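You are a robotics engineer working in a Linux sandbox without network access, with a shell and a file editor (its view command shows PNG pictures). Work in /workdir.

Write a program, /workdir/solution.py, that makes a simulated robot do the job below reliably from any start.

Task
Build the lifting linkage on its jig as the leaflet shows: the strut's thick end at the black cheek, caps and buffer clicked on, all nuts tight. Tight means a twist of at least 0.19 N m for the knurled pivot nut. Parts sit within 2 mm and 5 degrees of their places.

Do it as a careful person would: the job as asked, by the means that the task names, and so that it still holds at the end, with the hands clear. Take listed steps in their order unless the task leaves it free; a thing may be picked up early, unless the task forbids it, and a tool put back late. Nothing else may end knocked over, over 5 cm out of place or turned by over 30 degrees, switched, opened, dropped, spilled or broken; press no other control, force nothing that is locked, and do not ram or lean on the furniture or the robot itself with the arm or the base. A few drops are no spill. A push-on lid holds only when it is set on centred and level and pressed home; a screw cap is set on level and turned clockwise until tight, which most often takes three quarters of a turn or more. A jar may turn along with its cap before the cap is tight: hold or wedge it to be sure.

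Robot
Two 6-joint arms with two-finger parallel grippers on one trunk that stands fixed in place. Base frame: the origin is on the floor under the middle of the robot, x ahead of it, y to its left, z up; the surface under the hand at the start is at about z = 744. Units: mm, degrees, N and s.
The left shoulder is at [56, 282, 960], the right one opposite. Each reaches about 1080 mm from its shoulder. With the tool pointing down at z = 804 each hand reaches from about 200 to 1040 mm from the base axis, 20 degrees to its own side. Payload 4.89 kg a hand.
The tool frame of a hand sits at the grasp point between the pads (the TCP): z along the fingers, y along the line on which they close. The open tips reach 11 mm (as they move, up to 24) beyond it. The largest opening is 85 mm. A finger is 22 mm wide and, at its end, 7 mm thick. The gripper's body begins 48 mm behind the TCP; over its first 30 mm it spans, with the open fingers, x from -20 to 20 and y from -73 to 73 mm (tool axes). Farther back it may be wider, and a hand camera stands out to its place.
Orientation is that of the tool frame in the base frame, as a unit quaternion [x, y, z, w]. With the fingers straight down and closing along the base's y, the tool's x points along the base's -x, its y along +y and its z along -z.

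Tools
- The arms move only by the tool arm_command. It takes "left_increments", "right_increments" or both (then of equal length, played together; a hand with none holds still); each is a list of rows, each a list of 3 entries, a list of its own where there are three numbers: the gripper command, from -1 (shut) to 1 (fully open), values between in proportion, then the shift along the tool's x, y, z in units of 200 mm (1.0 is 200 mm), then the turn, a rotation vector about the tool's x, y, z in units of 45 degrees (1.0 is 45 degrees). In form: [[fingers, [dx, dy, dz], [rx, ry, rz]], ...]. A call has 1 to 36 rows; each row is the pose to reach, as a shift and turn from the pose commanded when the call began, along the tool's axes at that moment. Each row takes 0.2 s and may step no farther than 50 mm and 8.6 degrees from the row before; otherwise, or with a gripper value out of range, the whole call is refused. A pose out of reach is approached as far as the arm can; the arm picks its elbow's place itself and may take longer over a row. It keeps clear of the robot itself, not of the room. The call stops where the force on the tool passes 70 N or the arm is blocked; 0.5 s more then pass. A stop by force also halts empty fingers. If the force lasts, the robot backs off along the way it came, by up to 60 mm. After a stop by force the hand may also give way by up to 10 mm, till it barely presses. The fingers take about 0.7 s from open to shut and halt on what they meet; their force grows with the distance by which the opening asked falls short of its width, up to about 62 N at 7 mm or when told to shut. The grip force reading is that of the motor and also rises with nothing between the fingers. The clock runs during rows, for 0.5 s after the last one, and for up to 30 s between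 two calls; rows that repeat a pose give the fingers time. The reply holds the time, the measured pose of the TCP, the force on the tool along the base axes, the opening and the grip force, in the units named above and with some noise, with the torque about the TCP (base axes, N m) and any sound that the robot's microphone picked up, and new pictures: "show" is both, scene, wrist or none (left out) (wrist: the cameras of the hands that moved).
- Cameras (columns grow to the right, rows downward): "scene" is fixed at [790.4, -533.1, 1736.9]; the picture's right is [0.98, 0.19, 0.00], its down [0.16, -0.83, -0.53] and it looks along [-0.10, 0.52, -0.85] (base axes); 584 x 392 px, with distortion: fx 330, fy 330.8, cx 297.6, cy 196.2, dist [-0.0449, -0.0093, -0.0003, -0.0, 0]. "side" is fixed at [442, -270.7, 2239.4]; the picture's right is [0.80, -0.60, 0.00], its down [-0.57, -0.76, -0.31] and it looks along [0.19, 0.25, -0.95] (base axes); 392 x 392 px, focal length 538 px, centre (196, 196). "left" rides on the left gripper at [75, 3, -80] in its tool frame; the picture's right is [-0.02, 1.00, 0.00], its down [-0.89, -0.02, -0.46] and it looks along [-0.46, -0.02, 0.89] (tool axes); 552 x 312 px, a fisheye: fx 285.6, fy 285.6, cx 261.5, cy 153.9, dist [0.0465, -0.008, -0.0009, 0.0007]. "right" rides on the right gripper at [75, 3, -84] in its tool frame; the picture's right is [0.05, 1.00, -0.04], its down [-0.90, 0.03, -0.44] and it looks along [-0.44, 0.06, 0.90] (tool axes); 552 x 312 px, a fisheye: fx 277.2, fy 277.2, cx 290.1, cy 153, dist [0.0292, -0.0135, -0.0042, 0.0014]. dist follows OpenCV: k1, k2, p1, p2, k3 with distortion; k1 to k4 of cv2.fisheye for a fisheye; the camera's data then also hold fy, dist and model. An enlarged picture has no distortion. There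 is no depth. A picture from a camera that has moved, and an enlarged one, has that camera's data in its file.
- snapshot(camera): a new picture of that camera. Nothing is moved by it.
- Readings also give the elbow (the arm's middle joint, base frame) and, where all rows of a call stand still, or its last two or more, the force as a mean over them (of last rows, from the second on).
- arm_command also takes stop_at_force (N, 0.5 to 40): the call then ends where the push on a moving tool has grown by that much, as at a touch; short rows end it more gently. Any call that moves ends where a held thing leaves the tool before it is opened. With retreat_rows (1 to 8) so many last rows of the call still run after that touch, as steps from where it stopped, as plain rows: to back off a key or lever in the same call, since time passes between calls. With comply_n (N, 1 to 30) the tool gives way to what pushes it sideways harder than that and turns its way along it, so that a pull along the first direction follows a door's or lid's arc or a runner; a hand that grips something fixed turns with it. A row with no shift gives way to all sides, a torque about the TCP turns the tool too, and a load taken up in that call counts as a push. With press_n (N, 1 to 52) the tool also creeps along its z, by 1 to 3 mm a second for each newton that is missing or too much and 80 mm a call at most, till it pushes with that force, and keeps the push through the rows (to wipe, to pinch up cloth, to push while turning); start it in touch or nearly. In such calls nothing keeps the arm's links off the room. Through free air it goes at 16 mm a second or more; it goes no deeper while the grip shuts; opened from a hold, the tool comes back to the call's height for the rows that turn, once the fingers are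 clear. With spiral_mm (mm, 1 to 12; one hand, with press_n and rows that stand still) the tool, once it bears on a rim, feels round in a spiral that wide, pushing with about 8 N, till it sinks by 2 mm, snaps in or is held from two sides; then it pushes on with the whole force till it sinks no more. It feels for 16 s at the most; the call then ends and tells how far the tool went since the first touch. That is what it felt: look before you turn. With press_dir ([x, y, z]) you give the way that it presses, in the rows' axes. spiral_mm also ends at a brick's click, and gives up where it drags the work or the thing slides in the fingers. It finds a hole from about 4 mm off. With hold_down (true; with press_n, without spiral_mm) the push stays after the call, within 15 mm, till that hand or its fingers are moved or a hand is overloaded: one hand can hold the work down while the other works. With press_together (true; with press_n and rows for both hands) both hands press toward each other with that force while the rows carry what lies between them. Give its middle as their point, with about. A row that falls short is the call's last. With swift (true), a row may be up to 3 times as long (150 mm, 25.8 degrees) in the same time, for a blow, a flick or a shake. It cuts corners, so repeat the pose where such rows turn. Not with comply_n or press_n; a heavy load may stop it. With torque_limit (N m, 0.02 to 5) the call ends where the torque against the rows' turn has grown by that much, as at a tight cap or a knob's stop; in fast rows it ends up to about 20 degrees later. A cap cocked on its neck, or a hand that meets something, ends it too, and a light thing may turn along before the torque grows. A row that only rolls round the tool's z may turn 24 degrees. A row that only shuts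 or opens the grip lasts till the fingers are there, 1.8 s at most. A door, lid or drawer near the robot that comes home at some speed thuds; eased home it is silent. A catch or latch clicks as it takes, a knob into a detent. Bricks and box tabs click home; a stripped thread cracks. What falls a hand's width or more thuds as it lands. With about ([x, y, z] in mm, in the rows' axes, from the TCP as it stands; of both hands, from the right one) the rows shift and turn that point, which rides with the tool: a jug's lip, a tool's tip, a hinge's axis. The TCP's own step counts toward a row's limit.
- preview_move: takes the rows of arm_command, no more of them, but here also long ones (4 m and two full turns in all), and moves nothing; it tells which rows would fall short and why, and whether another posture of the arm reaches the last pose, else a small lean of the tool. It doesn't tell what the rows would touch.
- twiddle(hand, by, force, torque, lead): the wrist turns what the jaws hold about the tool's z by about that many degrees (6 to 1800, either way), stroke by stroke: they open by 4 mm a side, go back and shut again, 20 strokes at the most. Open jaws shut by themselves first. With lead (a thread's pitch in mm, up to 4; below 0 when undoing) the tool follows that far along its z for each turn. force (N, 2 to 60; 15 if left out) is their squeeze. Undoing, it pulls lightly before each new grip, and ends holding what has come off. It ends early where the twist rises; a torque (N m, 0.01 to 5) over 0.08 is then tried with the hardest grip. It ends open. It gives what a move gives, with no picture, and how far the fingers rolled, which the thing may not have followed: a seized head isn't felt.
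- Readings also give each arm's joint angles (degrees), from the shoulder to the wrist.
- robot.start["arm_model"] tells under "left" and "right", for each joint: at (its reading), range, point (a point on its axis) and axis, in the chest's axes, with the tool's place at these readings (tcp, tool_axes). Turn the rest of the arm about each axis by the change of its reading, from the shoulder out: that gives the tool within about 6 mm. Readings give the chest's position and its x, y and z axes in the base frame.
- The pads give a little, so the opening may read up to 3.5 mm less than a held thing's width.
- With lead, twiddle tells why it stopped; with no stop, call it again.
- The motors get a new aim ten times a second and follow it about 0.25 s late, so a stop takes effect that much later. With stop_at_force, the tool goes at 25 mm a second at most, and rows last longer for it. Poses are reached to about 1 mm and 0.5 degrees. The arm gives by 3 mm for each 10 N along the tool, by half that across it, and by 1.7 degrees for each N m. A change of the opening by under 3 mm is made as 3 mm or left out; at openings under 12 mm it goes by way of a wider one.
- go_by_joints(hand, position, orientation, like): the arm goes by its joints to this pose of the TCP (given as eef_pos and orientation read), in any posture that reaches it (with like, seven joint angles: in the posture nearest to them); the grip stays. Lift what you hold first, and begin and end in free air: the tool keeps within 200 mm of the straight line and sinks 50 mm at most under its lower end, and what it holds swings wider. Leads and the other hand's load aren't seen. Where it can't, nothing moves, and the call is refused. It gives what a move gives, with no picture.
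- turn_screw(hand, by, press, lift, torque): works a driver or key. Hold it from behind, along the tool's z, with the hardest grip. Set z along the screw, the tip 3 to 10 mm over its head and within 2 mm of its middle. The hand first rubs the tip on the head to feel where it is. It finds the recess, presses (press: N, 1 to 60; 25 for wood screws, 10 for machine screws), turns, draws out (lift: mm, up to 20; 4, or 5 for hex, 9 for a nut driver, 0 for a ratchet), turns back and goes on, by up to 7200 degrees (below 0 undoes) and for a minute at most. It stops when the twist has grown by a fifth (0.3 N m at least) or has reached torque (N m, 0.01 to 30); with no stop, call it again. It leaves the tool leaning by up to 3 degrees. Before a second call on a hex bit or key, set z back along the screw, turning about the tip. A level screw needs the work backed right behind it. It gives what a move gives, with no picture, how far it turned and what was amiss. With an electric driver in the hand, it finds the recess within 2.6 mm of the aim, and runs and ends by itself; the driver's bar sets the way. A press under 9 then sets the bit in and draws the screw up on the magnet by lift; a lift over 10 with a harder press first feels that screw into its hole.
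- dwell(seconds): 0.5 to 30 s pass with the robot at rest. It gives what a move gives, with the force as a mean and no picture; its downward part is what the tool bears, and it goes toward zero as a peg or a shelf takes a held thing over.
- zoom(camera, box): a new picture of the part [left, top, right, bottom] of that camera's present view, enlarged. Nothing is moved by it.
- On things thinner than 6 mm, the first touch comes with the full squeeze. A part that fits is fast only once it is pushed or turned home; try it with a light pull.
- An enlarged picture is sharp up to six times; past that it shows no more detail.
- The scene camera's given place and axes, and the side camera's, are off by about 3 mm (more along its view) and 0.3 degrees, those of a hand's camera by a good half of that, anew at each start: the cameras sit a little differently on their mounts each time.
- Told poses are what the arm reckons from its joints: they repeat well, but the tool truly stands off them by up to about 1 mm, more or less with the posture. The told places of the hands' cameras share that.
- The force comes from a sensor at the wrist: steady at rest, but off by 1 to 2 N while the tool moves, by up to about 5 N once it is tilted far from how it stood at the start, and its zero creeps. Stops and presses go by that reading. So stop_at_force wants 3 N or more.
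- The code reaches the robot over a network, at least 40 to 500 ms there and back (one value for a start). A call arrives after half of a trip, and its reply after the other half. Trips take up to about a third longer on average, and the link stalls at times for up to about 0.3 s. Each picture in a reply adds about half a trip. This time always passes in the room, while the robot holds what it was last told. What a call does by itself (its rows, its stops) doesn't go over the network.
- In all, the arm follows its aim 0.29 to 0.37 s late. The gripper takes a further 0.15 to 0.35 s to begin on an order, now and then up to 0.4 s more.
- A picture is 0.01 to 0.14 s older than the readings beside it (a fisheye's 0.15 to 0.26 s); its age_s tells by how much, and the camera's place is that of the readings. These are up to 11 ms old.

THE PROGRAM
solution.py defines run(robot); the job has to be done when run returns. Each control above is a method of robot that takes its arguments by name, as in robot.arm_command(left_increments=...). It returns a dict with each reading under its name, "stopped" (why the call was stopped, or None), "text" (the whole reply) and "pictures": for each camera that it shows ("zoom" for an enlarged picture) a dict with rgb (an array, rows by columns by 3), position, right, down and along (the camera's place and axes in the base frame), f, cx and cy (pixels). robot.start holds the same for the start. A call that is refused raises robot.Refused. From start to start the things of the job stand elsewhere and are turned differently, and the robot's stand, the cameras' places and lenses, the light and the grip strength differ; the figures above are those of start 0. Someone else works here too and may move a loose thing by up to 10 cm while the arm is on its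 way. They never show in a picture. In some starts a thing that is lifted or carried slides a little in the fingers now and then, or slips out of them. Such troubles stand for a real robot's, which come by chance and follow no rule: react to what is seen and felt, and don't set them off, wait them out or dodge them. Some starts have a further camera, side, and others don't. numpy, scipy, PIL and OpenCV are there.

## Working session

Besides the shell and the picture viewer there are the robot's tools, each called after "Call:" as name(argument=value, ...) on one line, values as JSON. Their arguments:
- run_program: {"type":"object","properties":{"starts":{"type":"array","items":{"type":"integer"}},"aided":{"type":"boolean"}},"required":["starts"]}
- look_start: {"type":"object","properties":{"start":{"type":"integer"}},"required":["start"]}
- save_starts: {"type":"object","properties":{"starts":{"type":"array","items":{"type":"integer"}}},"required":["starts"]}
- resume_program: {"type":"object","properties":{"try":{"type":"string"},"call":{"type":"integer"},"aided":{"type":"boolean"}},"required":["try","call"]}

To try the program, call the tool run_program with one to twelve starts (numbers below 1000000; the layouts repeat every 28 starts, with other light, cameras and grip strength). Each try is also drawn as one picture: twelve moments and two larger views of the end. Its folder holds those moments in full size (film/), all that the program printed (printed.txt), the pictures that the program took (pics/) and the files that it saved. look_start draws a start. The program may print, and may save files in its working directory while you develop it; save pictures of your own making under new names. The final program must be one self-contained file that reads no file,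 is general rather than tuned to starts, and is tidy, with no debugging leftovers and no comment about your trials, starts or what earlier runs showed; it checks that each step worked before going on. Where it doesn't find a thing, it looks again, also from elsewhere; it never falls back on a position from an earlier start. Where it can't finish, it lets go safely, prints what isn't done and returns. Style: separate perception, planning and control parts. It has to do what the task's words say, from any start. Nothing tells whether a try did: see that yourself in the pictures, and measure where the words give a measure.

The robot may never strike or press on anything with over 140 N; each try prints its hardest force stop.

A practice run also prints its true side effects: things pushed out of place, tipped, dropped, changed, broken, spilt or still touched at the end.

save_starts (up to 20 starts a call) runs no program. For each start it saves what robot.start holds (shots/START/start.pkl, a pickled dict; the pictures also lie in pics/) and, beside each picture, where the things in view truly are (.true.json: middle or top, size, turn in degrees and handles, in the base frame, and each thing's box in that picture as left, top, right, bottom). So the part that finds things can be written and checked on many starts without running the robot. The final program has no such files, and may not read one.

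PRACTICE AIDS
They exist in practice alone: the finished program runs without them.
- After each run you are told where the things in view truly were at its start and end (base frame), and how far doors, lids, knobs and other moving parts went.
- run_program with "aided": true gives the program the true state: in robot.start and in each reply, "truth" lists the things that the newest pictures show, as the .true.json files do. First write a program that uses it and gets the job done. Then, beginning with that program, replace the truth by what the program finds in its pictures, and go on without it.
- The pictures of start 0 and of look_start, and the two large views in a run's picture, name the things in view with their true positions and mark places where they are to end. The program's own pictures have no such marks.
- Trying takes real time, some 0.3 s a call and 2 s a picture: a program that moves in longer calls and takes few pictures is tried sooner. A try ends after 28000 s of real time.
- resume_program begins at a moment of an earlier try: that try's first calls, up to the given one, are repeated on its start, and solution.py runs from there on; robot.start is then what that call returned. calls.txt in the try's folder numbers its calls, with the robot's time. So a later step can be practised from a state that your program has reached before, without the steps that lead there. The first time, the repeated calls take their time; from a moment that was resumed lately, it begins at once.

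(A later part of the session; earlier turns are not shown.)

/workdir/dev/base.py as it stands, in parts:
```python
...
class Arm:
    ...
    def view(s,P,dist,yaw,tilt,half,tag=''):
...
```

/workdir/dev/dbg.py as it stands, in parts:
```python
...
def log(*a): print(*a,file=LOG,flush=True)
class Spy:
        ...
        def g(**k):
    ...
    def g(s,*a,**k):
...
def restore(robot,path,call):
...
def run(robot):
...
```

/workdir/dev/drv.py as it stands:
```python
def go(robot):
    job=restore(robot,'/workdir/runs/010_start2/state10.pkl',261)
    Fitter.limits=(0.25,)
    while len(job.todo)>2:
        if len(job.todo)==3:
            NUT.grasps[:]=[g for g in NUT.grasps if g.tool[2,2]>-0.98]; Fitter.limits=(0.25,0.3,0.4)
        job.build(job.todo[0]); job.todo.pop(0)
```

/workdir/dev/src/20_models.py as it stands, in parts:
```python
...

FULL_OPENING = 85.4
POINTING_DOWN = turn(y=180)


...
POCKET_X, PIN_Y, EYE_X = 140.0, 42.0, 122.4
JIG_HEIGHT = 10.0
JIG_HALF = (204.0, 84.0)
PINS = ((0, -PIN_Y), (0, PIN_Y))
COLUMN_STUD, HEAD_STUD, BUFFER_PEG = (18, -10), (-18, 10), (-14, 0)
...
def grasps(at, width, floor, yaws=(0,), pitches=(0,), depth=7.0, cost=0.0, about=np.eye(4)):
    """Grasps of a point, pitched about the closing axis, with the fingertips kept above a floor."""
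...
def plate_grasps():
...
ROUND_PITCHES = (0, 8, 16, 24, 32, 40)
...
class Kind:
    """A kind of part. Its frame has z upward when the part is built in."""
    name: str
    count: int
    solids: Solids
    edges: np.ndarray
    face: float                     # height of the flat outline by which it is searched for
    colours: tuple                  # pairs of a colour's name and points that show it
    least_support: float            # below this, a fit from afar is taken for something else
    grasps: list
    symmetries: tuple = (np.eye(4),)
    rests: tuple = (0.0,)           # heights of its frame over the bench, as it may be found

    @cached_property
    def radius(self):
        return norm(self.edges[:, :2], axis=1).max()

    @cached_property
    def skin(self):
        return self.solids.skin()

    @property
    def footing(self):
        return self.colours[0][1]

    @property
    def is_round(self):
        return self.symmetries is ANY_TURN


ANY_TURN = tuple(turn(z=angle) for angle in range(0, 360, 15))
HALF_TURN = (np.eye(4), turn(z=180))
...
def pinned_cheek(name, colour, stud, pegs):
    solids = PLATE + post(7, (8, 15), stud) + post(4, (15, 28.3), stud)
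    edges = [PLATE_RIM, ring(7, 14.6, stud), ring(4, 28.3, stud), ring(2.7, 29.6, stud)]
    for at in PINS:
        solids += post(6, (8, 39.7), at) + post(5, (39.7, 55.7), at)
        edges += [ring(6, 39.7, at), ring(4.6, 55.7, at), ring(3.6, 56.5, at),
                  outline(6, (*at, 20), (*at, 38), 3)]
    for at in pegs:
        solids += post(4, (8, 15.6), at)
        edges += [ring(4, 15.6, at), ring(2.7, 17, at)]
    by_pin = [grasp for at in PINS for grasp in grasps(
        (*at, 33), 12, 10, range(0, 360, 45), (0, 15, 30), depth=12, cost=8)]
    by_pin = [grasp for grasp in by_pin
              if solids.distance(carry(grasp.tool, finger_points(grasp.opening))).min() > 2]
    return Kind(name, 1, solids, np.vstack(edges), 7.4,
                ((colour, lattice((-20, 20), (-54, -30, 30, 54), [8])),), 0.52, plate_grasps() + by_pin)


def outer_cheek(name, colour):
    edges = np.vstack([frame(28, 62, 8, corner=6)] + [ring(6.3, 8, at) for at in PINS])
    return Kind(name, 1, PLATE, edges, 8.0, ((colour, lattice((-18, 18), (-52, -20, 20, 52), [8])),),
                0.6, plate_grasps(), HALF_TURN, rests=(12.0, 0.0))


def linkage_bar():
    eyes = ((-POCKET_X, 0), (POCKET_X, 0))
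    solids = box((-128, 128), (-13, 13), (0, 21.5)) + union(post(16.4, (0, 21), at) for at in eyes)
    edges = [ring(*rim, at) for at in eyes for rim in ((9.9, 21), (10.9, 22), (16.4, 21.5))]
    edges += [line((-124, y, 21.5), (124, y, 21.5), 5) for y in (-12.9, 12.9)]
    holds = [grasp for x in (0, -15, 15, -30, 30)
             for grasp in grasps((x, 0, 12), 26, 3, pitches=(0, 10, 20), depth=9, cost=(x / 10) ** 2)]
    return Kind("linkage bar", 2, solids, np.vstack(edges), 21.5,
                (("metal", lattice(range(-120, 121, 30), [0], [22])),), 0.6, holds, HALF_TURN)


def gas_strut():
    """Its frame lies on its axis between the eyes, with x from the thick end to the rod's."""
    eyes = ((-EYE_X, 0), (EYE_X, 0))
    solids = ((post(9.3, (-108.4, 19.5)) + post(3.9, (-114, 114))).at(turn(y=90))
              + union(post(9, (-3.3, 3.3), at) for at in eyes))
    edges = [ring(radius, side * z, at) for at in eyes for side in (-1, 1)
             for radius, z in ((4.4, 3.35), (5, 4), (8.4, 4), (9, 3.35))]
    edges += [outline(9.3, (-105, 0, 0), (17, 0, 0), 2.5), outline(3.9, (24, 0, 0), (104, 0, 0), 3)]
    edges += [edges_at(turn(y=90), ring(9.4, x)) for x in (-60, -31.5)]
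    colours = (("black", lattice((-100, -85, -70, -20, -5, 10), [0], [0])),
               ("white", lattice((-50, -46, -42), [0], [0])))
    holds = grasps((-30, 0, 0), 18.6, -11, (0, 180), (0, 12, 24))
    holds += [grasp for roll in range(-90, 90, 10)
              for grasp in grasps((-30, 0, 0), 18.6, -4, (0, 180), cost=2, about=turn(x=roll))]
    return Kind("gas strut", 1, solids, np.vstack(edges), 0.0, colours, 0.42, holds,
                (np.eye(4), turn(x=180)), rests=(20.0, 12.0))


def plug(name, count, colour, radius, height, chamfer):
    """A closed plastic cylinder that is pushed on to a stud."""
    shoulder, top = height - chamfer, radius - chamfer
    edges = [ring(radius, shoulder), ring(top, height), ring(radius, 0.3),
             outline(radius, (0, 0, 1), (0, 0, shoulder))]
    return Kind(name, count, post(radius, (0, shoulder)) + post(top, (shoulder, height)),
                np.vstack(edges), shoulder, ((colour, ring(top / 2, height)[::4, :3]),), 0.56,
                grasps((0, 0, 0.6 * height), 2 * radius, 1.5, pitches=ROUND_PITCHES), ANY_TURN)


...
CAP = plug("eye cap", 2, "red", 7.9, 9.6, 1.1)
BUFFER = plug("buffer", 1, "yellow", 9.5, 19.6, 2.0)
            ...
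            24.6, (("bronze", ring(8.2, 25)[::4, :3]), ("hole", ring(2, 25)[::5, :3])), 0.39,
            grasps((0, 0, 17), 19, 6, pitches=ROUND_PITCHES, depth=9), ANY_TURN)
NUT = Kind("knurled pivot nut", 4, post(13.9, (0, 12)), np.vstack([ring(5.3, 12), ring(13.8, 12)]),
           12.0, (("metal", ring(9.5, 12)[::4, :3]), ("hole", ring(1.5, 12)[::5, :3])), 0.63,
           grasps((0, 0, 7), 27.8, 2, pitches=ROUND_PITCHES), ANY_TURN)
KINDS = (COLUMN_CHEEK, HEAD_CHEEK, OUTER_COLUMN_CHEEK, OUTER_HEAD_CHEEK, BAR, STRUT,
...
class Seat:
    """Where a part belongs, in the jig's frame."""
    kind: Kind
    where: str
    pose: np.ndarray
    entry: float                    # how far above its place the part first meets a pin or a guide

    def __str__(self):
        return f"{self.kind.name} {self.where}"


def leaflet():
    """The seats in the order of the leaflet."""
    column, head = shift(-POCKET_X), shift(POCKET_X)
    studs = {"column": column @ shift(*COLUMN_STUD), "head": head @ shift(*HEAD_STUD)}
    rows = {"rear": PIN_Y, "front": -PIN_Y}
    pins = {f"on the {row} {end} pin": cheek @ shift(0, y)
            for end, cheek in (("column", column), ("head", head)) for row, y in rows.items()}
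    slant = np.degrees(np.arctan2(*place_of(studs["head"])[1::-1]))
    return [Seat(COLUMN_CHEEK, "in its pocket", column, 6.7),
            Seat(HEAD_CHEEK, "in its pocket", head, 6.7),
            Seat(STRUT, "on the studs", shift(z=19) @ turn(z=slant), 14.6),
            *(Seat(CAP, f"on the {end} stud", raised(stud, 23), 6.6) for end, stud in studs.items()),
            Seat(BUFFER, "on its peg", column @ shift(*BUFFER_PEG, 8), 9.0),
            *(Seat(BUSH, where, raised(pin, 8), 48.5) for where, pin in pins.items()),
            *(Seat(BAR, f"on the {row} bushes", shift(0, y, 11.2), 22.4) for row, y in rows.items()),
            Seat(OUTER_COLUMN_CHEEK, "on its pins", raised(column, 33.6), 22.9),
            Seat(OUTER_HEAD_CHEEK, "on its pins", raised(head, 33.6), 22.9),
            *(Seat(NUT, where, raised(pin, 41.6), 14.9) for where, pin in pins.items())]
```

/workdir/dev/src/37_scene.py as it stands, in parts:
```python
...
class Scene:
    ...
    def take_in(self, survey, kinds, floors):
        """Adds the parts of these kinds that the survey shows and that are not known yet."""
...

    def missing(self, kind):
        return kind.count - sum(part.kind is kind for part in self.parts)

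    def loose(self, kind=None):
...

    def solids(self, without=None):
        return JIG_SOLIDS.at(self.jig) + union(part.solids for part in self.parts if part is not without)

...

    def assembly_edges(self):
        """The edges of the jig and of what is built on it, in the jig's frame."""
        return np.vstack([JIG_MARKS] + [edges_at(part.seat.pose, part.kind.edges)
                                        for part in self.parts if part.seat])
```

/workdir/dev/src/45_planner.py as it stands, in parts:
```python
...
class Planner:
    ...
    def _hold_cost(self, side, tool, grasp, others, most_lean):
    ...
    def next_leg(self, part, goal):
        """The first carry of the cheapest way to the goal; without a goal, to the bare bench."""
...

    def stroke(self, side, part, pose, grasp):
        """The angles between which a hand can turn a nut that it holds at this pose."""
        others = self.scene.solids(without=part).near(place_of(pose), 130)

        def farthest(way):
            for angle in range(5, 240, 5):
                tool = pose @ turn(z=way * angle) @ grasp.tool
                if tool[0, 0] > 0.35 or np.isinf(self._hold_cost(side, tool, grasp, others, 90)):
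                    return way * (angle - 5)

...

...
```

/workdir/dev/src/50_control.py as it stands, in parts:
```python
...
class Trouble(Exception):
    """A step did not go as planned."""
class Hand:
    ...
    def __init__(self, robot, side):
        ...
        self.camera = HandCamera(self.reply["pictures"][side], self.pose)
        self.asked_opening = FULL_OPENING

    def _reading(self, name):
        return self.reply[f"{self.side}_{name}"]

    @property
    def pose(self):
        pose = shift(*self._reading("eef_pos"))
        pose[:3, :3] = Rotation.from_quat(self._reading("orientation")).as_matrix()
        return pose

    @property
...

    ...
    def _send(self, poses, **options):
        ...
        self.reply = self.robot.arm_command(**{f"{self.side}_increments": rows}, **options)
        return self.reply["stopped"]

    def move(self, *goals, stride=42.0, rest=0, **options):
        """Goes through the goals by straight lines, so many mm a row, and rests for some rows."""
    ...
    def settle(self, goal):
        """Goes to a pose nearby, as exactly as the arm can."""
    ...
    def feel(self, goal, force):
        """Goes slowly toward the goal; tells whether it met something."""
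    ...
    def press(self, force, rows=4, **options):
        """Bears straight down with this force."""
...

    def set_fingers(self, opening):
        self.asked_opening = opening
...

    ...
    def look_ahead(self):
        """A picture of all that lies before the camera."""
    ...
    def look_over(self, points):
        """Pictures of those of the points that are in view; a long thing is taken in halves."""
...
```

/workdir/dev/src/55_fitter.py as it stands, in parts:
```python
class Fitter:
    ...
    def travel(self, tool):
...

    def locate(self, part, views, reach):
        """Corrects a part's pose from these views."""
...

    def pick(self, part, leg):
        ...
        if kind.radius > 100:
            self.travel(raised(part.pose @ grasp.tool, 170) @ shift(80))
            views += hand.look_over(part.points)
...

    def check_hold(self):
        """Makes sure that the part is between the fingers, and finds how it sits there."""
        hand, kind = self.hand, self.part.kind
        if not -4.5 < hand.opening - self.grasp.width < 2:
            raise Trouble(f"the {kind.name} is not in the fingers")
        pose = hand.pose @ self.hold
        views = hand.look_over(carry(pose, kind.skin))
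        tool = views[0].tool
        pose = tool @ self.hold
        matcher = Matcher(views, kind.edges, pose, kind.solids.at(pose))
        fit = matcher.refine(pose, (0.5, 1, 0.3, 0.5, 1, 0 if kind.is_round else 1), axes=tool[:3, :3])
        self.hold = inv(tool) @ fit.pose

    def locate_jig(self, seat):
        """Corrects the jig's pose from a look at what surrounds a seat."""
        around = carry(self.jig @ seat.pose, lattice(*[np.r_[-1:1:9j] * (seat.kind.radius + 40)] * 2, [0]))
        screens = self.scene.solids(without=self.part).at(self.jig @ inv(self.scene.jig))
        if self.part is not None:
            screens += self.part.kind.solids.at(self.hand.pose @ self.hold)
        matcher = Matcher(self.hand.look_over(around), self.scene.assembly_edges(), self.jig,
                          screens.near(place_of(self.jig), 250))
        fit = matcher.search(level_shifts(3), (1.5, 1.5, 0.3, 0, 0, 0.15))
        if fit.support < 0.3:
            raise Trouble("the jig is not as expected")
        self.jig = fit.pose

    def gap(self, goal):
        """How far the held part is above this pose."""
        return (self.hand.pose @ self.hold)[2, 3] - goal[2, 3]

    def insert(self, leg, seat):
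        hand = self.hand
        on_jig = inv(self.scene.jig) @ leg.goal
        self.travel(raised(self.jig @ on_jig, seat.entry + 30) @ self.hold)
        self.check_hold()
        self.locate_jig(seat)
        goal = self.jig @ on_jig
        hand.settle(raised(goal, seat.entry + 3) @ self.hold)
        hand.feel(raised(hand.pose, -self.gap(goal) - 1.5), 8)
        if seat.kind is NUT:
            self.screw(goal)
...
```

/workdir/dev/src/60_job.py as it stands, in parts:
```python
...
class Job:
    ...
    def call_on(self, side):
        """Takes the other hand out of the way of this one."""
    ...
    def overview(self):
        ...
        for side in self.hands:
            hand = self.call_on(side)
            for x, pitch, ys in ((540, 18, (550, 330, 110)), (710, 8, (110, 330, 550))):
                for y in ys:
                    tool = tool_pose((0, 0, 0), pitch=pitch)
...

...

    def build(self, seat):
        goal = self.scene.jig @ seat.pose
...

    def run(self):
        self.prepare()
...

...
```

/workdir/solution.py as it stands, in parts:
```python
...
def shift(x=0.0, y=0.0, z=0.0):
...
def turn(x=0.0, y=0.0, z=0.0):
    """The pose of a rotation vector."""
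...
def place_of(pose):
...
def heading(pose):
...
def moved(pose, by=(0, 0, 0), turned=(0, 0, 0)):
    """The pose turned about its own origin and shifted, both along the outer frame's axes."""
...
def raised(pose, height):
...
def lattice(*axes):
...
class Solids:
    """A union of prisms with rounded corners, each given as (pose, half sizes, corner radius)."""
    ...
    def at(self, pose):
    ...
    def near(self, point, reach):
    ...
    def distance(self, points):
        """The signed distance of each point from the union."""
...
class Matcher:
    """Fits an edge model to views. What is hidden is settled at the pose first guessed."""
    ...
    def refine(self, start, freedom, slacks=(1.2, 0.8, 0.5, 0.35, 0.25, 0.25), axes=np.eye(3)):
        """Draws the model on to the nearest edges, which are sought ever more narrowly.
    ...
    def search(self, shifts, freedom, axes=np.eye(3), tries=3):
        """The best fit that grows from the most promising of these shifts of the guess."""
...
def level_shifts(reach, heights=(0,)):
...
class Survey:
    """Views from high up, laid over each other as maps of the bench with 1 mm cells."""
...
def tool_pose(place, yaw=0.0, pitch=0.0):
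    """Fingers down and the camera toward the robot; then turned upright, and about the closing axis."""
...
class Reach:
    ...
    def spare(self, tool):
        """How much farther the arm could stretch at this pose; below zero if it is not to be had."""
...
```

```bash
cd /workdir; python3 tools/lg.py 012_start2 10,11,12,13,14,15 3 200 | awk '/SEAT|LEG/{print; p=0} /force: 8/{p=1} p' | sed 's/stopped in row.*as was asked.*/TOUCH/' | grep -v '{swift' | cut -c1-190
```

```text
SEAT 10 linkage bar on the rear bushes call 261 cpu 1 {} t= 507.1
 LEG left linkage bar last cost 4.8 w 26 [535. 204. 743.] [-0. -0. 85.] -> [762.5 15.2 764.7] [-0. 0. 88.]
 #285 l 7 {stop_at_force: 8} r4 p [764.5,14.5,812.1] F [0.5,0.9,-1.2] M [-0.33,0.09,0.02] o 26.1 54.6 TOUCH
 gap 19.38
 #286 l 10 {press_n: 52} r11 p [764.2,14.6,795.4] F [-8.2,2.3,41.7] M [0.24,0.33,-0.05] o 26.1 55.0
 gap 2.68
 #287 l 10 {press_n: 52} r10 p [764.4,14.8,792.5] F [-10.5,5.9,48.5] M [-0.33,0.49,-0.01] o 26.1 54.5
 gap -0.22
 #288 l 6 {press_n: 2} r6 p [763.9,14.9,792.9] F [0.4,1.0,-1.4] M [-0.45,0.03,0.03] o 26.1 54.5
 #289 l 2 r3 p [764.0,14.8,792.0] F [0.4,0.0,0.3] M [-0.01,0.05,0.0] o 33.1 0.0
 #290 l 5 r1 p [764.0,15.4,837.6] F [0.4,0.4,0.2] M [-0.07,0.03,0.0] o 33.1 0.0
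 F7 locate_jig sup 0.61 n 1163 [0.35 -0.62 0.2 ] [-0. 0. -0.03]
SEAT 11 linkage bar on the front bushes call 292 cpu 2 {'arm_command': 52, 'zoom': 15} t= 555.3
 LEG left linkage bar last cost 4.2 w 26 [584. 147. 743.] [-0. 0. 87.] -> [678.6 18.8 764.7] [-0. 0. 88.]
 #315 l 7 {stop_at_force: 8} r3 p [680.2,18.3,811.8] F [0.3,0.0,-2.8] M [-0.13,0.04,-0.01] o 26.1 54.4 TOUCH
 gap 18.98
 #316 l 10 {press_n: 52} r9 p [680.2,18.3,799.9] F [-12.7,8.6,45.4] M [-0.33,0.47,-0.22] o 26.1 54.5
 gap 7.08
 #317 l 10 {press_n: 52} r10 p [680.2,18.3,799.9] F [-13.1,8.8,47.4] M [-0.28,0.47,-0.2] o 26.1 54.6
 gap 7.08
 #318 l 10 {press_n: 52} r12 p [680.1,18.3,799.8] F [-14.0,9.3,49.6] M [-0.35,0.42,-0.22] o 26.1 54.4
 gap 6.98
 #319 l 6 {press_n: 2} r8 p [680.2,18.3,800.0] F [-2.5,1.7,-0.4] M [-0.49,0.03,-0.1] o 26.1 55.1
 #320 l 2 r5 p [680.2,18.4,800.0] F [-0.1,0.2,0.6] M [-0.03,-0.01,0.01] o 33.1 0.0
 #321 l 5 r1 p [680.3,17.6,844.2] F [-0.4,0.5,-0.3] M [-0.09,-0.05,-0.01] o 33.1 0.0
 F15 locate_jig sup 0.65 n 1682 [0.01 0.17 -0.19] [-0. 0. -0.03]
SEAT 12 outer column cheek on its pins call 323 cpu 3 {'arm_command': 114, 'zoom': 29} t= 601.5
 LEG right outer column cheek last cost 2.1 w 56 [715. -375. 754.] [0. 0. -42.] -> [726.6 156.8 787.1] [-0. 0. -2.]
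 #339 r 7 {stop_at_force: 8} r4 p [727.5,156.2,810.2] F [0.1,-0.3,3.7] M [-0.1,0.29,0.01] o 56.2 54.6
 gap 1.49
 #340 r 10 {press_n: 52} r12 p [728.0,157.1,808.9] F [-7.5,-5.1,50.1] M [-0.84,0.62,0.02] o 56.2 54.5
 gap 0.21
 #341 r 6 {press_n: 2} r9 p [727.6,156.4,809.3] F [-1.1,1.5,1.8] M [0.11,0.0,0.01] o 56.2 54.7
 #342 r 2 r7 p [727.5,156.4,809.4] F [-0.7,-0.8,-0.6] M [0.13,-0.09,0.0] o 63.2 0.0
 #343 r 5 r1 p [727.6,156.5,852.8] F [-1.5,-1.0,-0.7] M [0.16,-0.2,-0.02] o 63.2 0.0
 F22 locate_jig sup 0.67 n 556 [0.27 -0.53 0.44] [0. 0. 0.07]
SEAT 13 outer head cheek on its pins call 344 cpu 4 {'arm_command': 166, 'zoom': 36} t= 646.4
 LEG left outer head cheek last cost 1.9 w 56 [781. 429. 755.] [-0. -2. 65.] -> [714.5 -122.9 787.1] [-0. 0. -2.]
 #361 l 7 {stop_at_force: 8} r3 p [713.2,-123.0,824.4] F [0.7,0.2,1.2] M [-0.07,0.13,0.0] o 56.2 54.4 TOUCH
 gap 15.48
 #362 l 10 {press_n: 52} r9 p [714.9,-122.9,814.3] F [-5.1,4.7,50.3] M [-0.06,0.64,0.19] o 56.2 54.6
 gap 5.39
 #363 l 10 {press_n: 52} r10 p [714.9,-122.9,814.2] F [-6.1,4.8,50.4] M [0.0,0.52,0.19] o 56.2 54.9
 gap 5.29
 #364 l 10 {press_n: 52} r10 p [714.8,-122.9,814.2] F [-6.6,5.0,50.3] M [0.03,0.42,0.18] o 56.2 54.7
 gap 5.29
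 #365 l 6 {press_n: 2} r7 p [713.8,-122.7,814.5] F [1.6,0.8,1.1] M [-0.03,0.03,0.04] o 56.2 54.4
 #366 l 2 r3 p [714.0,-122.8,813.6] F [0.3,0.5,0.6] M [-0.08,0.03,0.0] o 63.2 0.0
 #367 l 5 r1 p [713.3,-122.7,858.9] F [0.5,0.2,-0.4] M [-0.04,0.07,-0.03] o 63.2 0.0
 F29 locate_jig sup 0.55 n 534 [-0.56 0. -0.49] [0. -0. -0.04]
SEAT 14 knurled pivot nut on the rear column pin call 368 cpu 5 {'arm_command': 231, 'zoom': 42} t= 697.0
 LEG left knurled pivot nut last cost 2.3 w 28 [669. 461. 744.] [0. 0. 0.] -> [768.6 155. 795.1] [-0. 0. -2.]
 #384 l 5 {stop_at_force: 8} r3 p [769.4,154.4,830.3] F [0.3,3.2,1.7] M [-0.05,0.06,-0.01] o 28.1 55.0 TOUCH
 gap 8.64
Traceback (most recent call last):
 File "solution.py", line 1525, in run
 try: go(Spy(robot))
 ~~^^^^^^^^^^^^
 File "solution.py", line 1536, in go
 job.build(job.todo[0]); job.todo.pop(0)
 ~~~~~~~~~^^^^^^^^^^^^^
 File "solution.py", line 1505, in _build
 return _jb(s,seat)
 File "solution.py", line 1431, in build
 return fitter.insert(leg, seat)
 ~~~~~~~~~~~~~^^^^^^^^^^^
 File "solution.py", line 1294, in insert
 self.screw(goal)
 ~~~~~~~~~~^^^^^^
 File "solution.py", line 1331, in screw
 stopped = hand._send(tools(steps(angle, last), gap - 0.7), torque_limit=0.15, swift=pace > 8)
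 File "solution.py", line 1137, in _send
 self.reply = self.robot.arm_command(**{f"{self.side}_increments": rows}, **options)
 ~~~~~~~~~~~~~~~~~~~~~~^^^^^^^^^^^^^^^^^^^^^^^^^^^^^^^^^^^^^^^^^^^^^^^^
 File "solution.py", line 1463, in g
 log(' #%d'%NCALL[0],n[:3],h[0],'rows',len(k.get(h+'_increments',[])),{a:(np.round(b,2).tolist()) for a,b in k.items() if 'incr' not in a and a!='hand'} or '','t',r.get('time'),'r%.0f'%dt,'p
 ~~~~~~~~^^^^^
numpy._core._exceptions._UFuncOutputCastingError: Cannot cast ufunc 'multiply' output from dtype('float64') to dtype('bool') with casting rule 'same_kind'

END real 310 cpu 6
```

```bash
cd /workdir/dev && python3 showfit.py 012_start2 3 1 28 29 21
```

```text
(no output)
```

View /workdir/view/a.png

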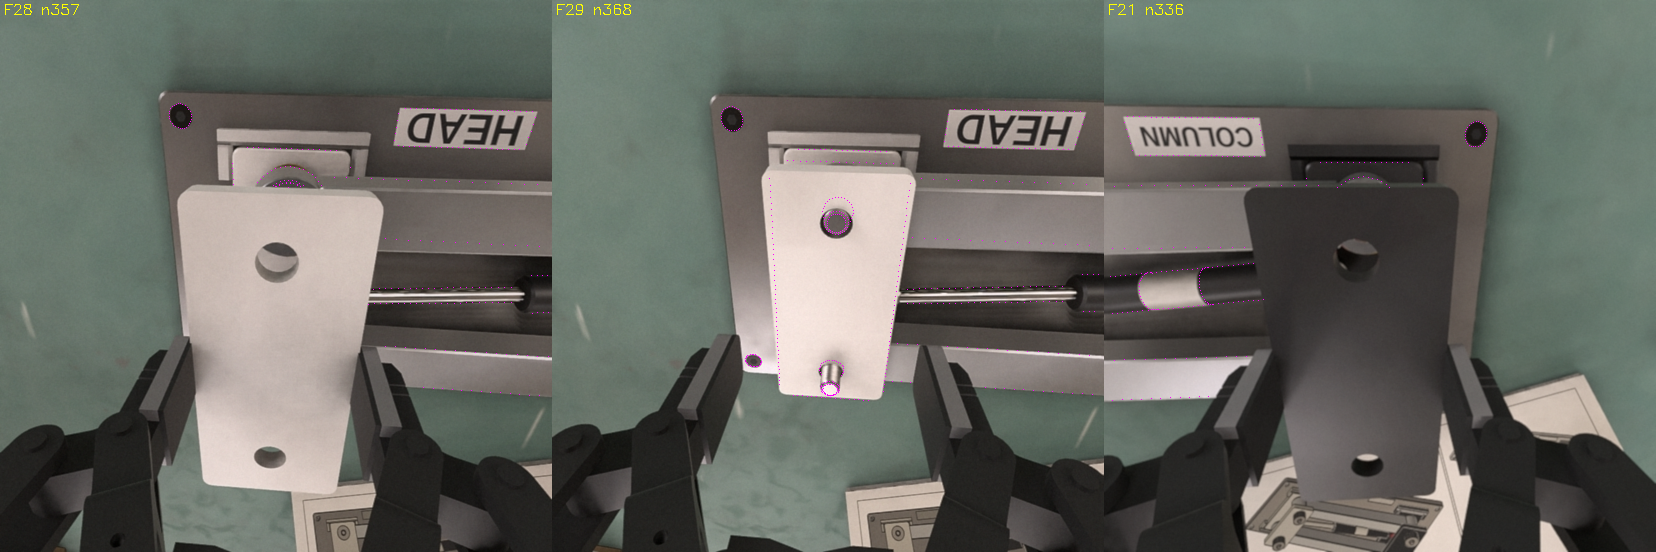

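```bash
cd /workdir && python3 - <<'E'
p='dev/dbg.py'; s=open(p).read()
s=s.replace("np.round(b,2).tolist()","np.round(np.array(b,float),2).tolist()")
open(p,'w').write(s)

p='dev/src/20_models.py'; s=open(p).read()
s=s.replace('''    grasps: list
''','''    grasps: list
    pushes: tuple                   # where fingertips can push it home: x, y, z and their opening
''')
s=s.replace("0.52, plate_grasps() + by_pin)","0.52, plate_grasps() + by_pin,\n                tuple((*at, 56.5, 0) for at in PINS))")
s=s.replace("0.6, plate_grasps(), HALF_TURN,","0.6, plate_grasps(), ((0, -19, 8, 0), (0, 19, 8, 0)), HALF_TURN,")
s=s.replace("0.6, holds, HALF_TURN)","0.6, holds,\n                ((-118, 0, 22, 0), (118, 0, 22, 0)), HALF_TURN)")
s=s.replace("colours, 0.42, holds,\n","colours, 0.42, holds,\n                ((-90, 0, 9.3, 0), (95, 0, 3.9, 0)),")
s=s.replace("1.5, pitches=ROUND_PITCHES), ANY_TURN)","1.5, pitches=ROUND_PITCHES),\n                ((0, 0, height, 0),), ANY_TURN)")
s=s.replace("depth=9), ANY_TURN)","depth=9), ((0, 0, 25.6, 15),), ANY_TURN)")
s=s.replace("27.8, 2, pitches=ROUND_PITCHES), ANY_TURN)","27.8, 2.5, pitches=ROUND_PITCHES), (), ANY_TURN)")
s=s.replace('''a pin or a guide
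''','''a pin or a guide
    force: float = 15.0             # the push that it may take to get there
''')
s=s.replace("23), 6.6)","23), 6.6, FIRM)").replace("8), 9.0)","8), 9.0, FIRM)").replace("11.2), 22.4)","11.2), 22.4, FIRM)")
s=s.replace("FULL_OPENING = 85.4\n","FULL_OPENING = 85.4\nFIRM = 52.0\n")
s=s.replace("JIG_HEIGHT = 10.0\n","JIG_HEIGHT = 10.0\nTHREAD_PITCH, THREAD_LENGTH = 1.5, 9.0\n")
open(p,'w').write(s)

p='dev/src/45_planner.py'; s=open(p).read()
s=s.replace('''    def stroke(''','''    def push(self, part, point, opening):
        """The hand and the tool pose with which to bear down on this point of a part."""
        others = self.scene.solids(without=part).near(point, 130)
        options = product(self.reaches, grasps(point, opening, point[2], range(0, 360, 15), (0, 8, 16), 0))
        cost, side, grasp = min(((self._hold_cost(side, raised(grasp.tool, 1), grasp, others, 90), side, grasp)
                                 for side, grasp in options), key=lambda option: option[0])
        return (side, grasp.tool) if np.isfinite(cost) else None

    def stroke(''')
open(p,'w').write(s)

p='dev/src/50_control.py'; s=open(p).read()
s=s.replace('''        self.asked_opening = FULL_OPENING
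''','''        self.asked_opening = FULL_OPENING
        self.heard_snap = False
''').replace('''        return self.reply["stopped"]
''','''        self.heard_snap |= "snap" in self.reply["text"].partition("heard:")[2].partition("\\n")[0]
        return self.reply["stopped"]
''').replace("_send","play")
s=s.replace('''    def set_fingers(''','''    def push_home(self, force, height):
        """Presses till the tool is down at this height or sinks no more, and eases off again."""
        for _ in range(4):
            before = self.pose[2, 3]
            self.press(force, 6 + int(min(max(before - height, 0), 20) / 2))
            if self.pose[2, 3] < height + 0.5 or self.pose[2, 3] > before - 0.3:
                break
        self.press(2)

    def set_fingers(''')
s=s.replace('''    @property
    def force(self):
        return np.array(self._reading("contact_force"), float)
''','''    @property
    def twist(self):
        """The torque on the tool about the upright."""
        return float(self._reading("wrist_torque")[2])
''')
open(p,'w').write(s)

p='dev/src/37_scene.py'; s=open(p).read()
s=s.replace('''    def assembly_edges(self):''','''    def assembly_edges(self, without=None):''').replace("for part in self.parts if part.seat])","for part in self.parts if part.seat and part is not without])")
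s=s.replace('''    def solids(self, without''','''    def in_the_way_of(self, seat):
        """The loose parts of other kinds that lie where this seat's part has to go."""
        space = seat.kind.solids.at(self.jig @ seat.pose)
        return [part for part in self.loose()
                if part.kind is not seat.kind and space.distance(part.points).min() < 6]

    def solids(self, without''')
open(p,'w').write(s)

p='dev/src/55_fitter.py'; s=open(p).read()
a=s.index("    def check_hold(")
s=s[:a]+'''    def check_hold(self):
        """Makes sure that the part is between the fingers, and finds how it sits there."""
        hand, kind = self.hand, self.part.kind
        if not self.is_holding:
            raise Trouble(f"the {kind.name} is not in the fingers")
        views = hand.look_over(carry(hand.pose @ self.hold, kind.skin))
        tool = views[0].tool
        pose, axes, spin = tool @ self.hold, tool[:3, :3], 0 if kind.is_round else 1
        fit = (Matcher(views, kind.edges, pose, kind.solids.at(pose))
               .refine(pose, (0.5, 1, 0.3, 0.5, 1, spin), axes=axes))
        self.hold = inv(tool) @ fit.pose

    @property
    def is_holding(self):
        return self.part is not None and -4.5 < self.hand.opening - self.grasp.width < 2

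    def holding_at(self, pose):
        """The tool pose that puts the held part at this pose."""
        return pose @ inv(self.hold)

    def gap(self, goal):
        """How far the held part is above this pose."""
        return (self.hand.pose @ self.hold)[2, 3] - goal[2, 3]

    def look_at_seat(self, seat):
        span = np.linspace(-1, 1, 9) * (seat.kind.radius + 40)
        return self.hand.look_over(carry(self.jig @ seat.pose, lattice(span, span, [0])))

    def _screens(self):
        """All that may hide a piece of the jig, where this arm finds it."""
        solids = self.scene.solids(without=self.part).near(place_of(self.jig), 220)
        solids = solids.at(self.jig @ inv(self.scene.jig))
        return solids if self.part is None else solids + self.part.kind.solids.at(self.hand.pose @ self.hold)

    def locate_jig(self, views, without=None):
        matcher = Matcher(views, self.scene.assembly_edges(without), self.jig, self._screens())
        fit = matcher.search(level_shifts(3), (1.5, 1.5, 0, 0, 0, 0.15))
        if fit.support < 0.3:
            raise Trouble("the jig does not look as it should")
        self.jig = fit.pose

    def insert(self, leg, seat):
        """Brings the held part on to its pins or into its pocket, and lets go of it."""
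        hand = self.hand
        on_jig = inv(self.scene.jig) @ leg.goal
        unturned = THREAD_LENGTH if seat.kind is NUT else 0.0
        self.travel(self.holding_at(raised(self.jig @ on_jig, seat.entry + 30)))
        for attempt in range(3):
            self.check_hold()
            self.locate_jig(self.look_at_seat(seat))
            goal = self.jig @ on_jig
            hand.settle(self.holding_at(raised(goal, seat.entry + 3)))
            hand.heard_snap = False
            hand.feel(raised(hand.pose, unturned - self.gap(goal) - 1.5), 8)
            if attempt and self.gap(goal) > seat.entry - 2.5:
                hand.press(12, spiral_mm=4)
            if seat.force == FIRM or self.gap(goal) > unturned + 1:
                hand.push_home(seat.force, hand.pose[2, 3] - self.gap(goal) + unturned)
            if self.gap(goal) < seat.entry - 2.5:
                break
            hand.go(raised(hand.pose, 30), stride=10)
        else:
            raise Trouble(f"the {seat.kind.name} does not go in")
        if seat.kind is NUT:
            self.screw(goal)
        self.part.pose, self.part.seat = self.scene.jig @ seat.pose, seat
        self.let_go()

    def screw(self, goal):
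        """Runs the held nut down its thread stroke by stroke, and tightens it."""
        hand, grasp, gap = self.hand, self.grasp, self.gap(goal)
        nut = hand.pose @ self.hold
        home = shift(*place_of(nut)[:2], goal[2, 3]) @ turn(z=heading(nut))
        first, last = self.planner.stroke(hand.side, self.part, home, grasp)
        brisk = 22.0 if grasp.tool[2, 2] < -0.999 else 8.0

        def sweep(start, end, pace, **options):
            angles = np.linspace(start, end, int(abs(end - start) / pace) + 2)[:36]
            rows = [self.holding_at(raised(home, max(gap - 0.5, 0)) @ turn(z=angle)) for angle in angles]
            return bool(hand.play(rows, swift=pace > 8, **options))

        angle, snug = 0.0, False
        while gap > -3:
            hand.asked_opening = 0 if snug else grasp.width - 2
            stopped = (sweep(angle, last, 2.5, torque_limit=TIGHT) if snug
                       else sweep(angle, last, brisk, torque_limit=SNUG))
            turned = (angle - heading(inv(home) @ hand.pose @ self.hold) + 20) % 360 - 20
            gap -= THREAD_PITCH * max(turned, 20) / 360
            log('   stroke', angle, round(turned), round(gap,1))
            if snug and stopped:
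                return
            hand.asked_opening = grasp.opening
            sweep(angle - turned, first, brisk)
            angle, snug = first, stopped
        raise Trouble("the nut does not get tight")

    def standing_proud(self, part):
        """Looks at a part in its seat; returns how far above its place each of its ends stands."""
        hand, kind, seat = self.hand, part.kind, part.seat
        if kind.radius > 100:
            self.travel(self.viewpoint(hand.pose))
        goal = self.jig @ seat.pose
        views = hand.look_over(carry(goal, kind.skin))
        self.locate_jig(views if kind.radius > 100 else self.look_at_seat(seat), without=part)
        goal = self.jig @ seat.pose
        tilt = 0.3 if kind.is_round else 3
        fit = Matcher(views, kind.edges, goal, self._screens()).search(
            lattice([0], [0], np.arange(-1, seat.entry + 3)), (0.1, 0.1, 5, tilt, tilt, 0))
        if fit.support < 0.3:
            raise Trouble(f"the {seat} is not there")
        ends = np.array(kind.pushes or [(0, 0, 0, 0)])[:, :3]
        return (carry(fit.pose, ends) - carry(goal, ends))[:, 2]

    def push(self, tool, opening, seat):
        """Bears down with the fingertips; returns how far above this tool pose they come to rest."""
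        hand = self.hand
        hand.asked_opening = opening
        self.travel(raised(tool, seat.entry + 12))
        hand.feel(raised(tool, -1), 6)
        hand.push_home(seat.force, tool[2, 3])
        gap = hand.pose[2, 3] - tool[2, 3]
        hand.go(raised(hand.pose, 45), stride=15)
        return gap

    def set_down(self, goal):
        self.travel(self.holding_at(raised(goal, 20)))
        self.check_hold()
        self.hand.feel(self.holding_at(raised(goal, -1.5)), 5)
        self.part.pose = goal
        self.let_go()

    def let_go(self):
        self.hand.set_fingers(self.grasp.opening)
        self.part = None
        self.hand.go(raised(self.hand.pose, 35), stride=15)
'''
s=s.replace("self.travel(raised(part.pose @ grasp.tool, 170) @ shift(80))","self.travel(self.viewpoint(raised(part.pose @ grasp.tool, 35)))")
s=s.replace('''    def locate(self''','''    def viewpoint(self, tool):
        """A pose above this one from which both ends of a long part are in view."""
        tool = raised(tool, 135) @ shift(90)
        while self.hand.reach.spare(tool) < 10 and tool[0, 3] > 450:
            tool = moved(tool, (-10, 0, 0))
        return tool

    def locate(self''')
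s="SNUG, TIGHT = 0.15, 0.28            # N m\n\n\n"+s
open(p,'w').write(s)

p='dev/src/60_job.py'; s=open(p).read()
a=s.index("    def build("); b=s.index("    def run(self)")
s=s[:a]+'''    def look_for(self, kind, side, place):
        """Searches around the place where a part was last known to be."""
        hand, views = self.call_on(side), []
        hand.asked_opening = FULL_OPENING
        for aside in ((-90, -70, 0), (-90, 70, 0), (20, 0, 0)):
            tool = tool_pose(np.add((*place[:2], self.scene.bench + 300), aside), pitch=12)
            while hand.reach.spare(tool) < 10 and tool[0, 3] > 450:
                tool = moved(tool, (-10, 5 * hand.sign, 0)) @ turn(y=-1)
            self.fitters[side].travel(tool)
            views.append(hand.look_ahead())
        self.scene.take_in(Survey(views, place[:2] - 280, (560, 560)), [kind], self.scene.floors)

    def carry(self, kind, seat=None, parts=None):
        """Carries a part one leg toward its seat, or aside; returns it once it is in the seat."""
        scene = self.scene
        if not scene.loose(kind):
            scene.take_in(Survey(self.overview()), [kind], scene.floors)
        goal = None if seat is None else scene.jig @ seat.pose
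        options = [(leg, part) for part in parts or scene.loose(kind)
                   if (leg := self.planner.next_leg(part, goal))]
        if not options:
            scene.felt = Solids()
            raise Trouble(f"no {kind.name} is found within reach")
        leg, part = min(options, key=lambda option: option[0].cost)
        self.call_on(leg.side)
        fitter = self.fitters[leg.side]
        try:
            fitter.pick(part, leg)
            if leg.is_last:
                fitter.insert(leg, seat)
                self.make_sure_of(part, fitter)
            else:
                fitter.set_down(leg.goal)
        except Trouble:
            self.recover(part, fitter)
            raise
        return leg.is_last

    def make_sure_of(self, part, fitter):
        """Checks that a part is right down in its seat, and pushes it there if it is not."""
        kind, seat = part.kind, part.seat
        gaps = fitter.standing_proud(part)
        if kind in (CAP, BUFFER) and not fitter.hand.heard_snap:
            gaps[:] = np.inf
        for _ in range(3 * len(kind.pushes)):
            if gaps.max() < 1.3:
                break
            *point, opening = kind.pushes[gaps.argmax()]
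            if push := self.planner.push(part, carry(part.pose, point), opening):
                side, tool = push
                self.call_on(side)
                pusher = self.fitters[side]
                gaps[gaps.argmax()] = pusher.push(pusher.jig @ inv(self.scene.jig) @ tool, opening, seat)
        log('   proud', gaps)
        if gaps.max() > 2:
            raise Trouble(f"the {seat} stands {gaps.max():.0f} mm high")

    def recover(self, part, fitter):
        """Frees the hand after a mishap, and finds the part anew."""
        hand = fitter.hand
        if fitter.is_holding:
            hand.move(raised(hand.pose, 40), stride=10)
            fitter.set_down(part.pose)
        elif fitter.part is not None:
            part.pose = hand.pose @ fitter.hold
            fitter.let_go()
        self.scene.parts.remove(part)
        self.look_for(part.kind, hand.side, place_of(part.pose))

    def build(self, seat):
        trouble = None
        for _ in range(9):
            try:
                if blockers := self.scene.in_the_way_of(seat):
                    self.carry(blockers[0].kind, parts=blockers[:1])
                elif self.carry(seat.kind, seat):
                    return
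            except Trouble as error:
                trouble = error
        raise trouble or Trouble("there is no way to its seat")

'''+s[b:]
s=s.replace('''            hand = self.call_on(side)
            for x, pitch''','''            hand = self.call_on(side)
            hand.asked_opening = FULL_OPENING
            for x, pitch''')
open(p,'w').write(s)
p='dev/src/37_scene.py'; s=open(p).read()
s=s.replace('''    def missing(''','''    @property
    def floors(self):
        return self.bench, self.jig[2, 3]

    def missing(''')
open(p,'w').write(s)
open('dev/drv.py','w').write('''def go(robot):
    job=restore(robot,'/workdir/runs/010_start2/state10.pkl',261)
    job.todo=leaflet()[10:]
    for h in job.hands.values(): h.heard_snap=False
    def stop(*a): raise RuntimeError
    Job.recover=stop
    while len(job.todo)>2:
        if len(job.todo)==3:
            NUT.grasps[:]=[g for g in NUT.grasps if g.tool[2,2]>-0.98]
        job.build(job.todo[0]); job.todo.pop(0)
''')
E
python3 dev/build.py dbg drv; python3 -c "import solution"; python3 -m pyflakes solution.py 2>&1 | head
```

```text
python3.13: No module named pyflakes
```

Call:
resume_program(try="010_start2", call=261)

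```text
start 2: the program ran to its end; ended at 705 s after 112 calls; force stops 0; side effects: none; picture: runs/013_start2/film.png
truly, at the start (base frame, mm): pinned column cheek middle [700.0, 305.0, 772.0], turned -76.0 degrees; outer column cheek middle [715.0, -375.0, 759.0], turned 48.0 degrees; flanged bush middle [467.0, 59.0, 756.0], turned 70.0 degrees; flanged bush middle [538.0, -384.0, 756.0], turned -7.0 degrees; pinned head cheek middle [777.0, -263.0, 772.0], turned -114.0 degrees; outer head cheek middle [781.0, 429.0, 759.0], turned -25.0 degrees; flanged bush middle [621.0, -483.0, 756.0], turned 147.0 degrees; flanged bush middle [617.0, -343.0, 756.0], turned 34.0 degrees; gas strut middle [494.0, -136.0, 764.0], turned -91.0 degrees; linkage bar middle [534.0, 204.0, 755.0], turned -95.0 degrees; linkage bar middle [584.0, 147.0, 755.0], turned -93.0 degrees; eye cap middle [583.0, 393.0, 748.0], turned 114.0 degrees; knurled pivot nut middle [541.0, -275.0, 750.0], turned 109.0 degrees; knurled pivot nut middle [669.0, 461.0, 750.0], turned -25.0 degrees; eye cap middle [592.0, -233.0, 748.0], turned -110.0 degrees; knurled pivot nut middle [498.0, -465.0, 750.0], turned 133.0 degrees
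truly, at the end (base frame, mm): pinned column cheek middle [727.0, 157.0, 782.0], turned -93.0 degrees; outer column cheek middle [727.0, 157.0, 792.0], turned 87.0 degrees; flanged bush middle [769.0, 155.0, 774.0], turned 67.0 degrees; flanged bush middle [685.0, 159.0, 774.0], turned -25.0 degrees; pinned head cheek middle [714.0, -123.0, 782.0], turned -93.0 degrees; outer head cheek middle [715.0, -123.0, 801.0], turned -93.0 degrees; flanged bush middle [756.0, -125.0, 774.0], turned 129.0 degrees; flanged bush middle [672.0, -121.0, 774.0], turned 46.0 degrees; gas strut middle [720.0, 17.0, 773.0], turned -88.0 degrees; linkage bar middle [763.0, 15.0, 776.0], turned -93.0 degrees; linkage bar middle [679.0, 19.0, 784.0], turned -93.0 degrees; eye cap middle [716.0, 139.0, 782.0], turned 21.0 degrees; knurled pivot nut middle [541.0, -275.0, 750.0], turned 109.0 degrees; knurled pivot nut middle [669.0, 461.0, 750.0], turned -25.0 degrees; eye cap middle [725.0, -105.0, 782.0], turned -142.0 degrees; knurled pivot nut middle [498.0, -465.0, 750.0], turned 133.0 degrees
```

```bash
cd /workdir; python3 tools/lg.py 013_start2 10,11,12,13,14,15 3 200 | awk '/SEAT|LEG/{print; p=0} /force: 8/{p=1} p' | sed 's/stopped in row.*as was asked.*/TOUCH/' | grep -v '{swift: ...} ' | cut -c1-170 | head -120
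```

```text
SEAT 10 linkage bar on the rear bushes call 261 cpu 0 {} t= 507.1
 LEG left linkage bar last cost 4.8 w 26 [535. 204. 743.] [-0. -0. 85.] -> [762.5 15.2 764.7] [-0. 0. 88.]
 #287 l 7 {stop_at_force: 8.0} r2 p [762.2,15.6,812.0] F [0.7,0.7,-2.3] M [0.02,0.09,0.01] o 26.1 54.5 TOUCH
 gap 19.38
 #288 l 15 {press_n: 52.0} r8 p [764.0,15.3,792.9] F [-4.7,4.3,48.5] M [0.12,0.42,-0.03] o 26.1 54.5
 #289 l 4 {press_n: 2.0} r3 p [762.5,15.6,792.9] F [2.7,0.6,2.2] M [-0.03,-0.05,-0.06] o 26.1 54.6
 gap 0.28
 #290 l 2 r3 p [762.5,15.6,792.9] F [0.9,0.3,0.5] M [-0.06,0.11,0.01] o 33.1 0.1
 #291 l 5 r1 p [761.6,15.6,825.9] F [0.6,0.6,-0.7] M [-0.1,0.07,-0.01] o 33.1 0.1
 #292 l 8 r1 p [757.7,-74.3,960.0] F [0.2,0.6,-0.1] M [-0.1,0.03,-0.01] o 33.1 0.1
 F7 locate_jig sup 0.57 n 923 [-0.66 -0.38 -0. ] [-0. 0. -0.06]
 F8 standing_proud sup 0.74 n 326 [0.02 -0.06 -0.1 ] [-0.09 0.23 0. ]
 proud [-0.3 0.1]
SEAT 11 linkage bar on the front bushes call 294 cpu 2 {'arm_command': 33, 'zoom': 12} t= 560.2
 LEG left linkage bar last cost 4.2 w 26 [584. 147. 743.] [-0. 0. 87.] -> [678.6 18.8 764.7] [-0. 0. 88.]
 #319 l 7 {stop_at_force: 8.0} r2 p [677.9,18.3,812.4] F [0.6,0.5,-1.9] M [-0.33,0.1,-0.03] o 26.1 54.5 TOUCH
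 gap 20.20
 #320 l 16 {press_n: 52.0} r10 p [679.4,18.7,800.2] F [-8.3,6.6,49.7] M [-0.79,0.24,0.01] o 26.1 55.0
 #321 l 9 {press_n: 52.0} r7 p [679.4,18.7,800.2] F [-5.2,6.2,49.1] M [-0.76,0.25,0.02] o 26.1 54.3
 #322 l 4 {press_n: 2.0} r4 p [678.1,18.5,801.2] F [2.4,1.5,0.9] M [-0.71,-0.03,0.09] o 26.1 54.5
 gap 9.01
 #323 l 2 r3 p [678.1,18.4,801.3] F [0.2,0.4,0.1] M [-0.06,0.02,-0.02] o 33.1 0.1
 #324 l 5 r1 p [677.4,17.3,834.0] F [0.0,0.1,-0.3] M [-0.02,0.0,-0.02] o 33.1 0.0
 #325 l 8 r1 p [672.9,-72.1,969.9] F [0.8,0.1,-0.4] M [-0.03,0.12,-0.02] o 33.1 0.0
 F16 locate_jig sup 0.57 n 1169 [0.12 -0.56 -0. ] [-0. -0. 0.04]
 F17 standing_proud sup 0.39 n 326 [-0. 0.01 -0.91] [0.61 -0.31 0. ]
 proud [0.38 -2.2 ]
SEAT 12 outer column cheek on its pins call 327 cpu 3 {'arm_command': 74, 'zoom': 24} t= 610.5
 LEG right outer column cheek last cost 2.1 w 56 [715. -375. 754.] [0. 0. -42.] -> [726.6 156.8 787.1] [-0. 0. -2.]
 #342 r 7 {stop_at_force: 8.0} r2 p [727.6,157.2,809.1] F [-0.6,-0.9,4.9] M [-0.02,0.13,0.0] o 56.2 54.2
 gap 1.71
 gap 1.71
 #343 r 6 {press_n: 15.0} r5 p [727.7,157.2,808.7] F [-0.9,-0.9,13.6] M [-0.23,0.4,0.0] o 56.2 54.5
 #344 r 6 {press_n: 15.0} r5 p [727.7,157.2,808.6] F [-0.7,-0.4,13.8] M [-0.29,0.39,0.04] o 56.2 54.2
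 #345 r 4 {press_n: 2.0} r4 p [727.5,157.1,809.1] F [-0.3,-0.4,0.6] M [0.09,-0.04,0.01] o 56.2 54.5
 gap 1.71
 #346 r 2 r3 p [727.4,157.1,808.2] F [0.2,-0.4,0.3] M [0.07,0.04,0.01] o 63.2 0.1
 #347 r 5 r1 p [727.4,157.1,843.2] F [0.3,-1.2,-0.8] M [0.18,0.06,0.0] o 63.2 0.0
 F24 locate_jig sup 0.64 n 381 [0.17 0.18 0. ] [0. -0. 0.04]
 F25 standing_proud sup 0.58 n 166 [-0.04 -0.29 1. ] [-0.3 0.17 0. ]
 proud [1.05 0.94]
SEAT 13 outer head cheek on its pins call 349 cpu 4 {'arm_command': 110, 'zoom': 31} t= 654.2
 LEG left outer head cheek last cost 1.9 w 56 [781. 429. 755.] [-0. -2. 65.] -> [714.5 -122.9 787.1] [-0. 0. -2.]
 #366 l 7 {stop_at_force: 8.0} r3 p [715.6,-121.9,824.2] F [0.6,0.3,1.7] M [-0.06,0.16,-0.02] o 56.2 54.0 TOUCH
 gap 15.56
 gap 15.56
 #367 l 13 {press_n: 15.0} r9 p [716.1,-121.9,823.5] F [0.8,2.1,13.2] M [-0.32,0.61,-0.04] o 56.2 54.0
 #368 l 13 {press_n: 15.0} r8 p [716.1,-121.9,823.3] F [-0.5,1.5,14.5] M [-0.26,0.72,-0.06] o 56.2 54.3
 #369 l 4 {press_n: 2.0} r5 p [715.0,-122.3,824.1] F [0.1,-0.2,0.7] M [-0.06,0.12,0.01] o 56.2 54.2
 gap 15.47
 #370 l 2 r4 p [715.0,-122.1,823.1] F [0.2,-0.3,0.0] M [0.03,0.03,0.0] o 63.2 0.0
 #371 l 5 r1 p [714.9,-122.0,858.8] F [0.7,-0.2,-0.3] M [0.02,0.08,-0.02] o 63.2 0.1
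 F32 locate_jig sup 0.62 n 370 [-0.19 -0.25 -0. ] [0. -0. 0.03]
 F33 standing_proud sup 0.21 n 167 [0. 0.01 0.78] [-1.43 1.06 0. ]
TROUBLE Trouble ('the outer head cheek on its pins is not there',)
Traceback (most recent call last):
 File "solution.py", line 1531, in carry
 self.make_sure_of(part, fitter)
 ~~~~~~~~~~~~~~~~~^^^^^^^^^^^^^^
 File "solution.py", line 1542, in make_sure_of
 gaps = fitter.standing_proud(part)
 File "solution.py", line 1410, in standing_proud
 raise Trouble(f"the {seat} is not there")
<run_path>.Trouble: the outer head cheek on its pins is not there

During handling of the above exception, another exception occurred:

Traceback (most recent call last):
 File "solution.py", line 1673, in run
 try: go(Spy(robot))
 ~~^^^^^^^^^^^^
 File "solution.py", line 1687, in go
 job.build(job.todo[0]); job.todo.pop(0)
 ~~~~~~~~~^^^^^^^^^^^^^
 File "solution.py", line 1653, in _build
 return _jb(s,seat)
 File "solution.py", line 1576, in build
 elif self.carry(seat.kind, seat):
 ~~~~~~~~~~^^^^^^^^^^^^^^^^^
 File "solution.py", line 1535, in carry
 self.recover(part, fitter)
 ~~~~~~~~~~~~^^^^^^^^^^^^^^
 File "solution.py", line 1682, in stop
 def stop(*a): raise RuntimeError
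 ^^^^^^^^^^^^^^^^^^
RuntimeError

END real 201 cpu 5
```

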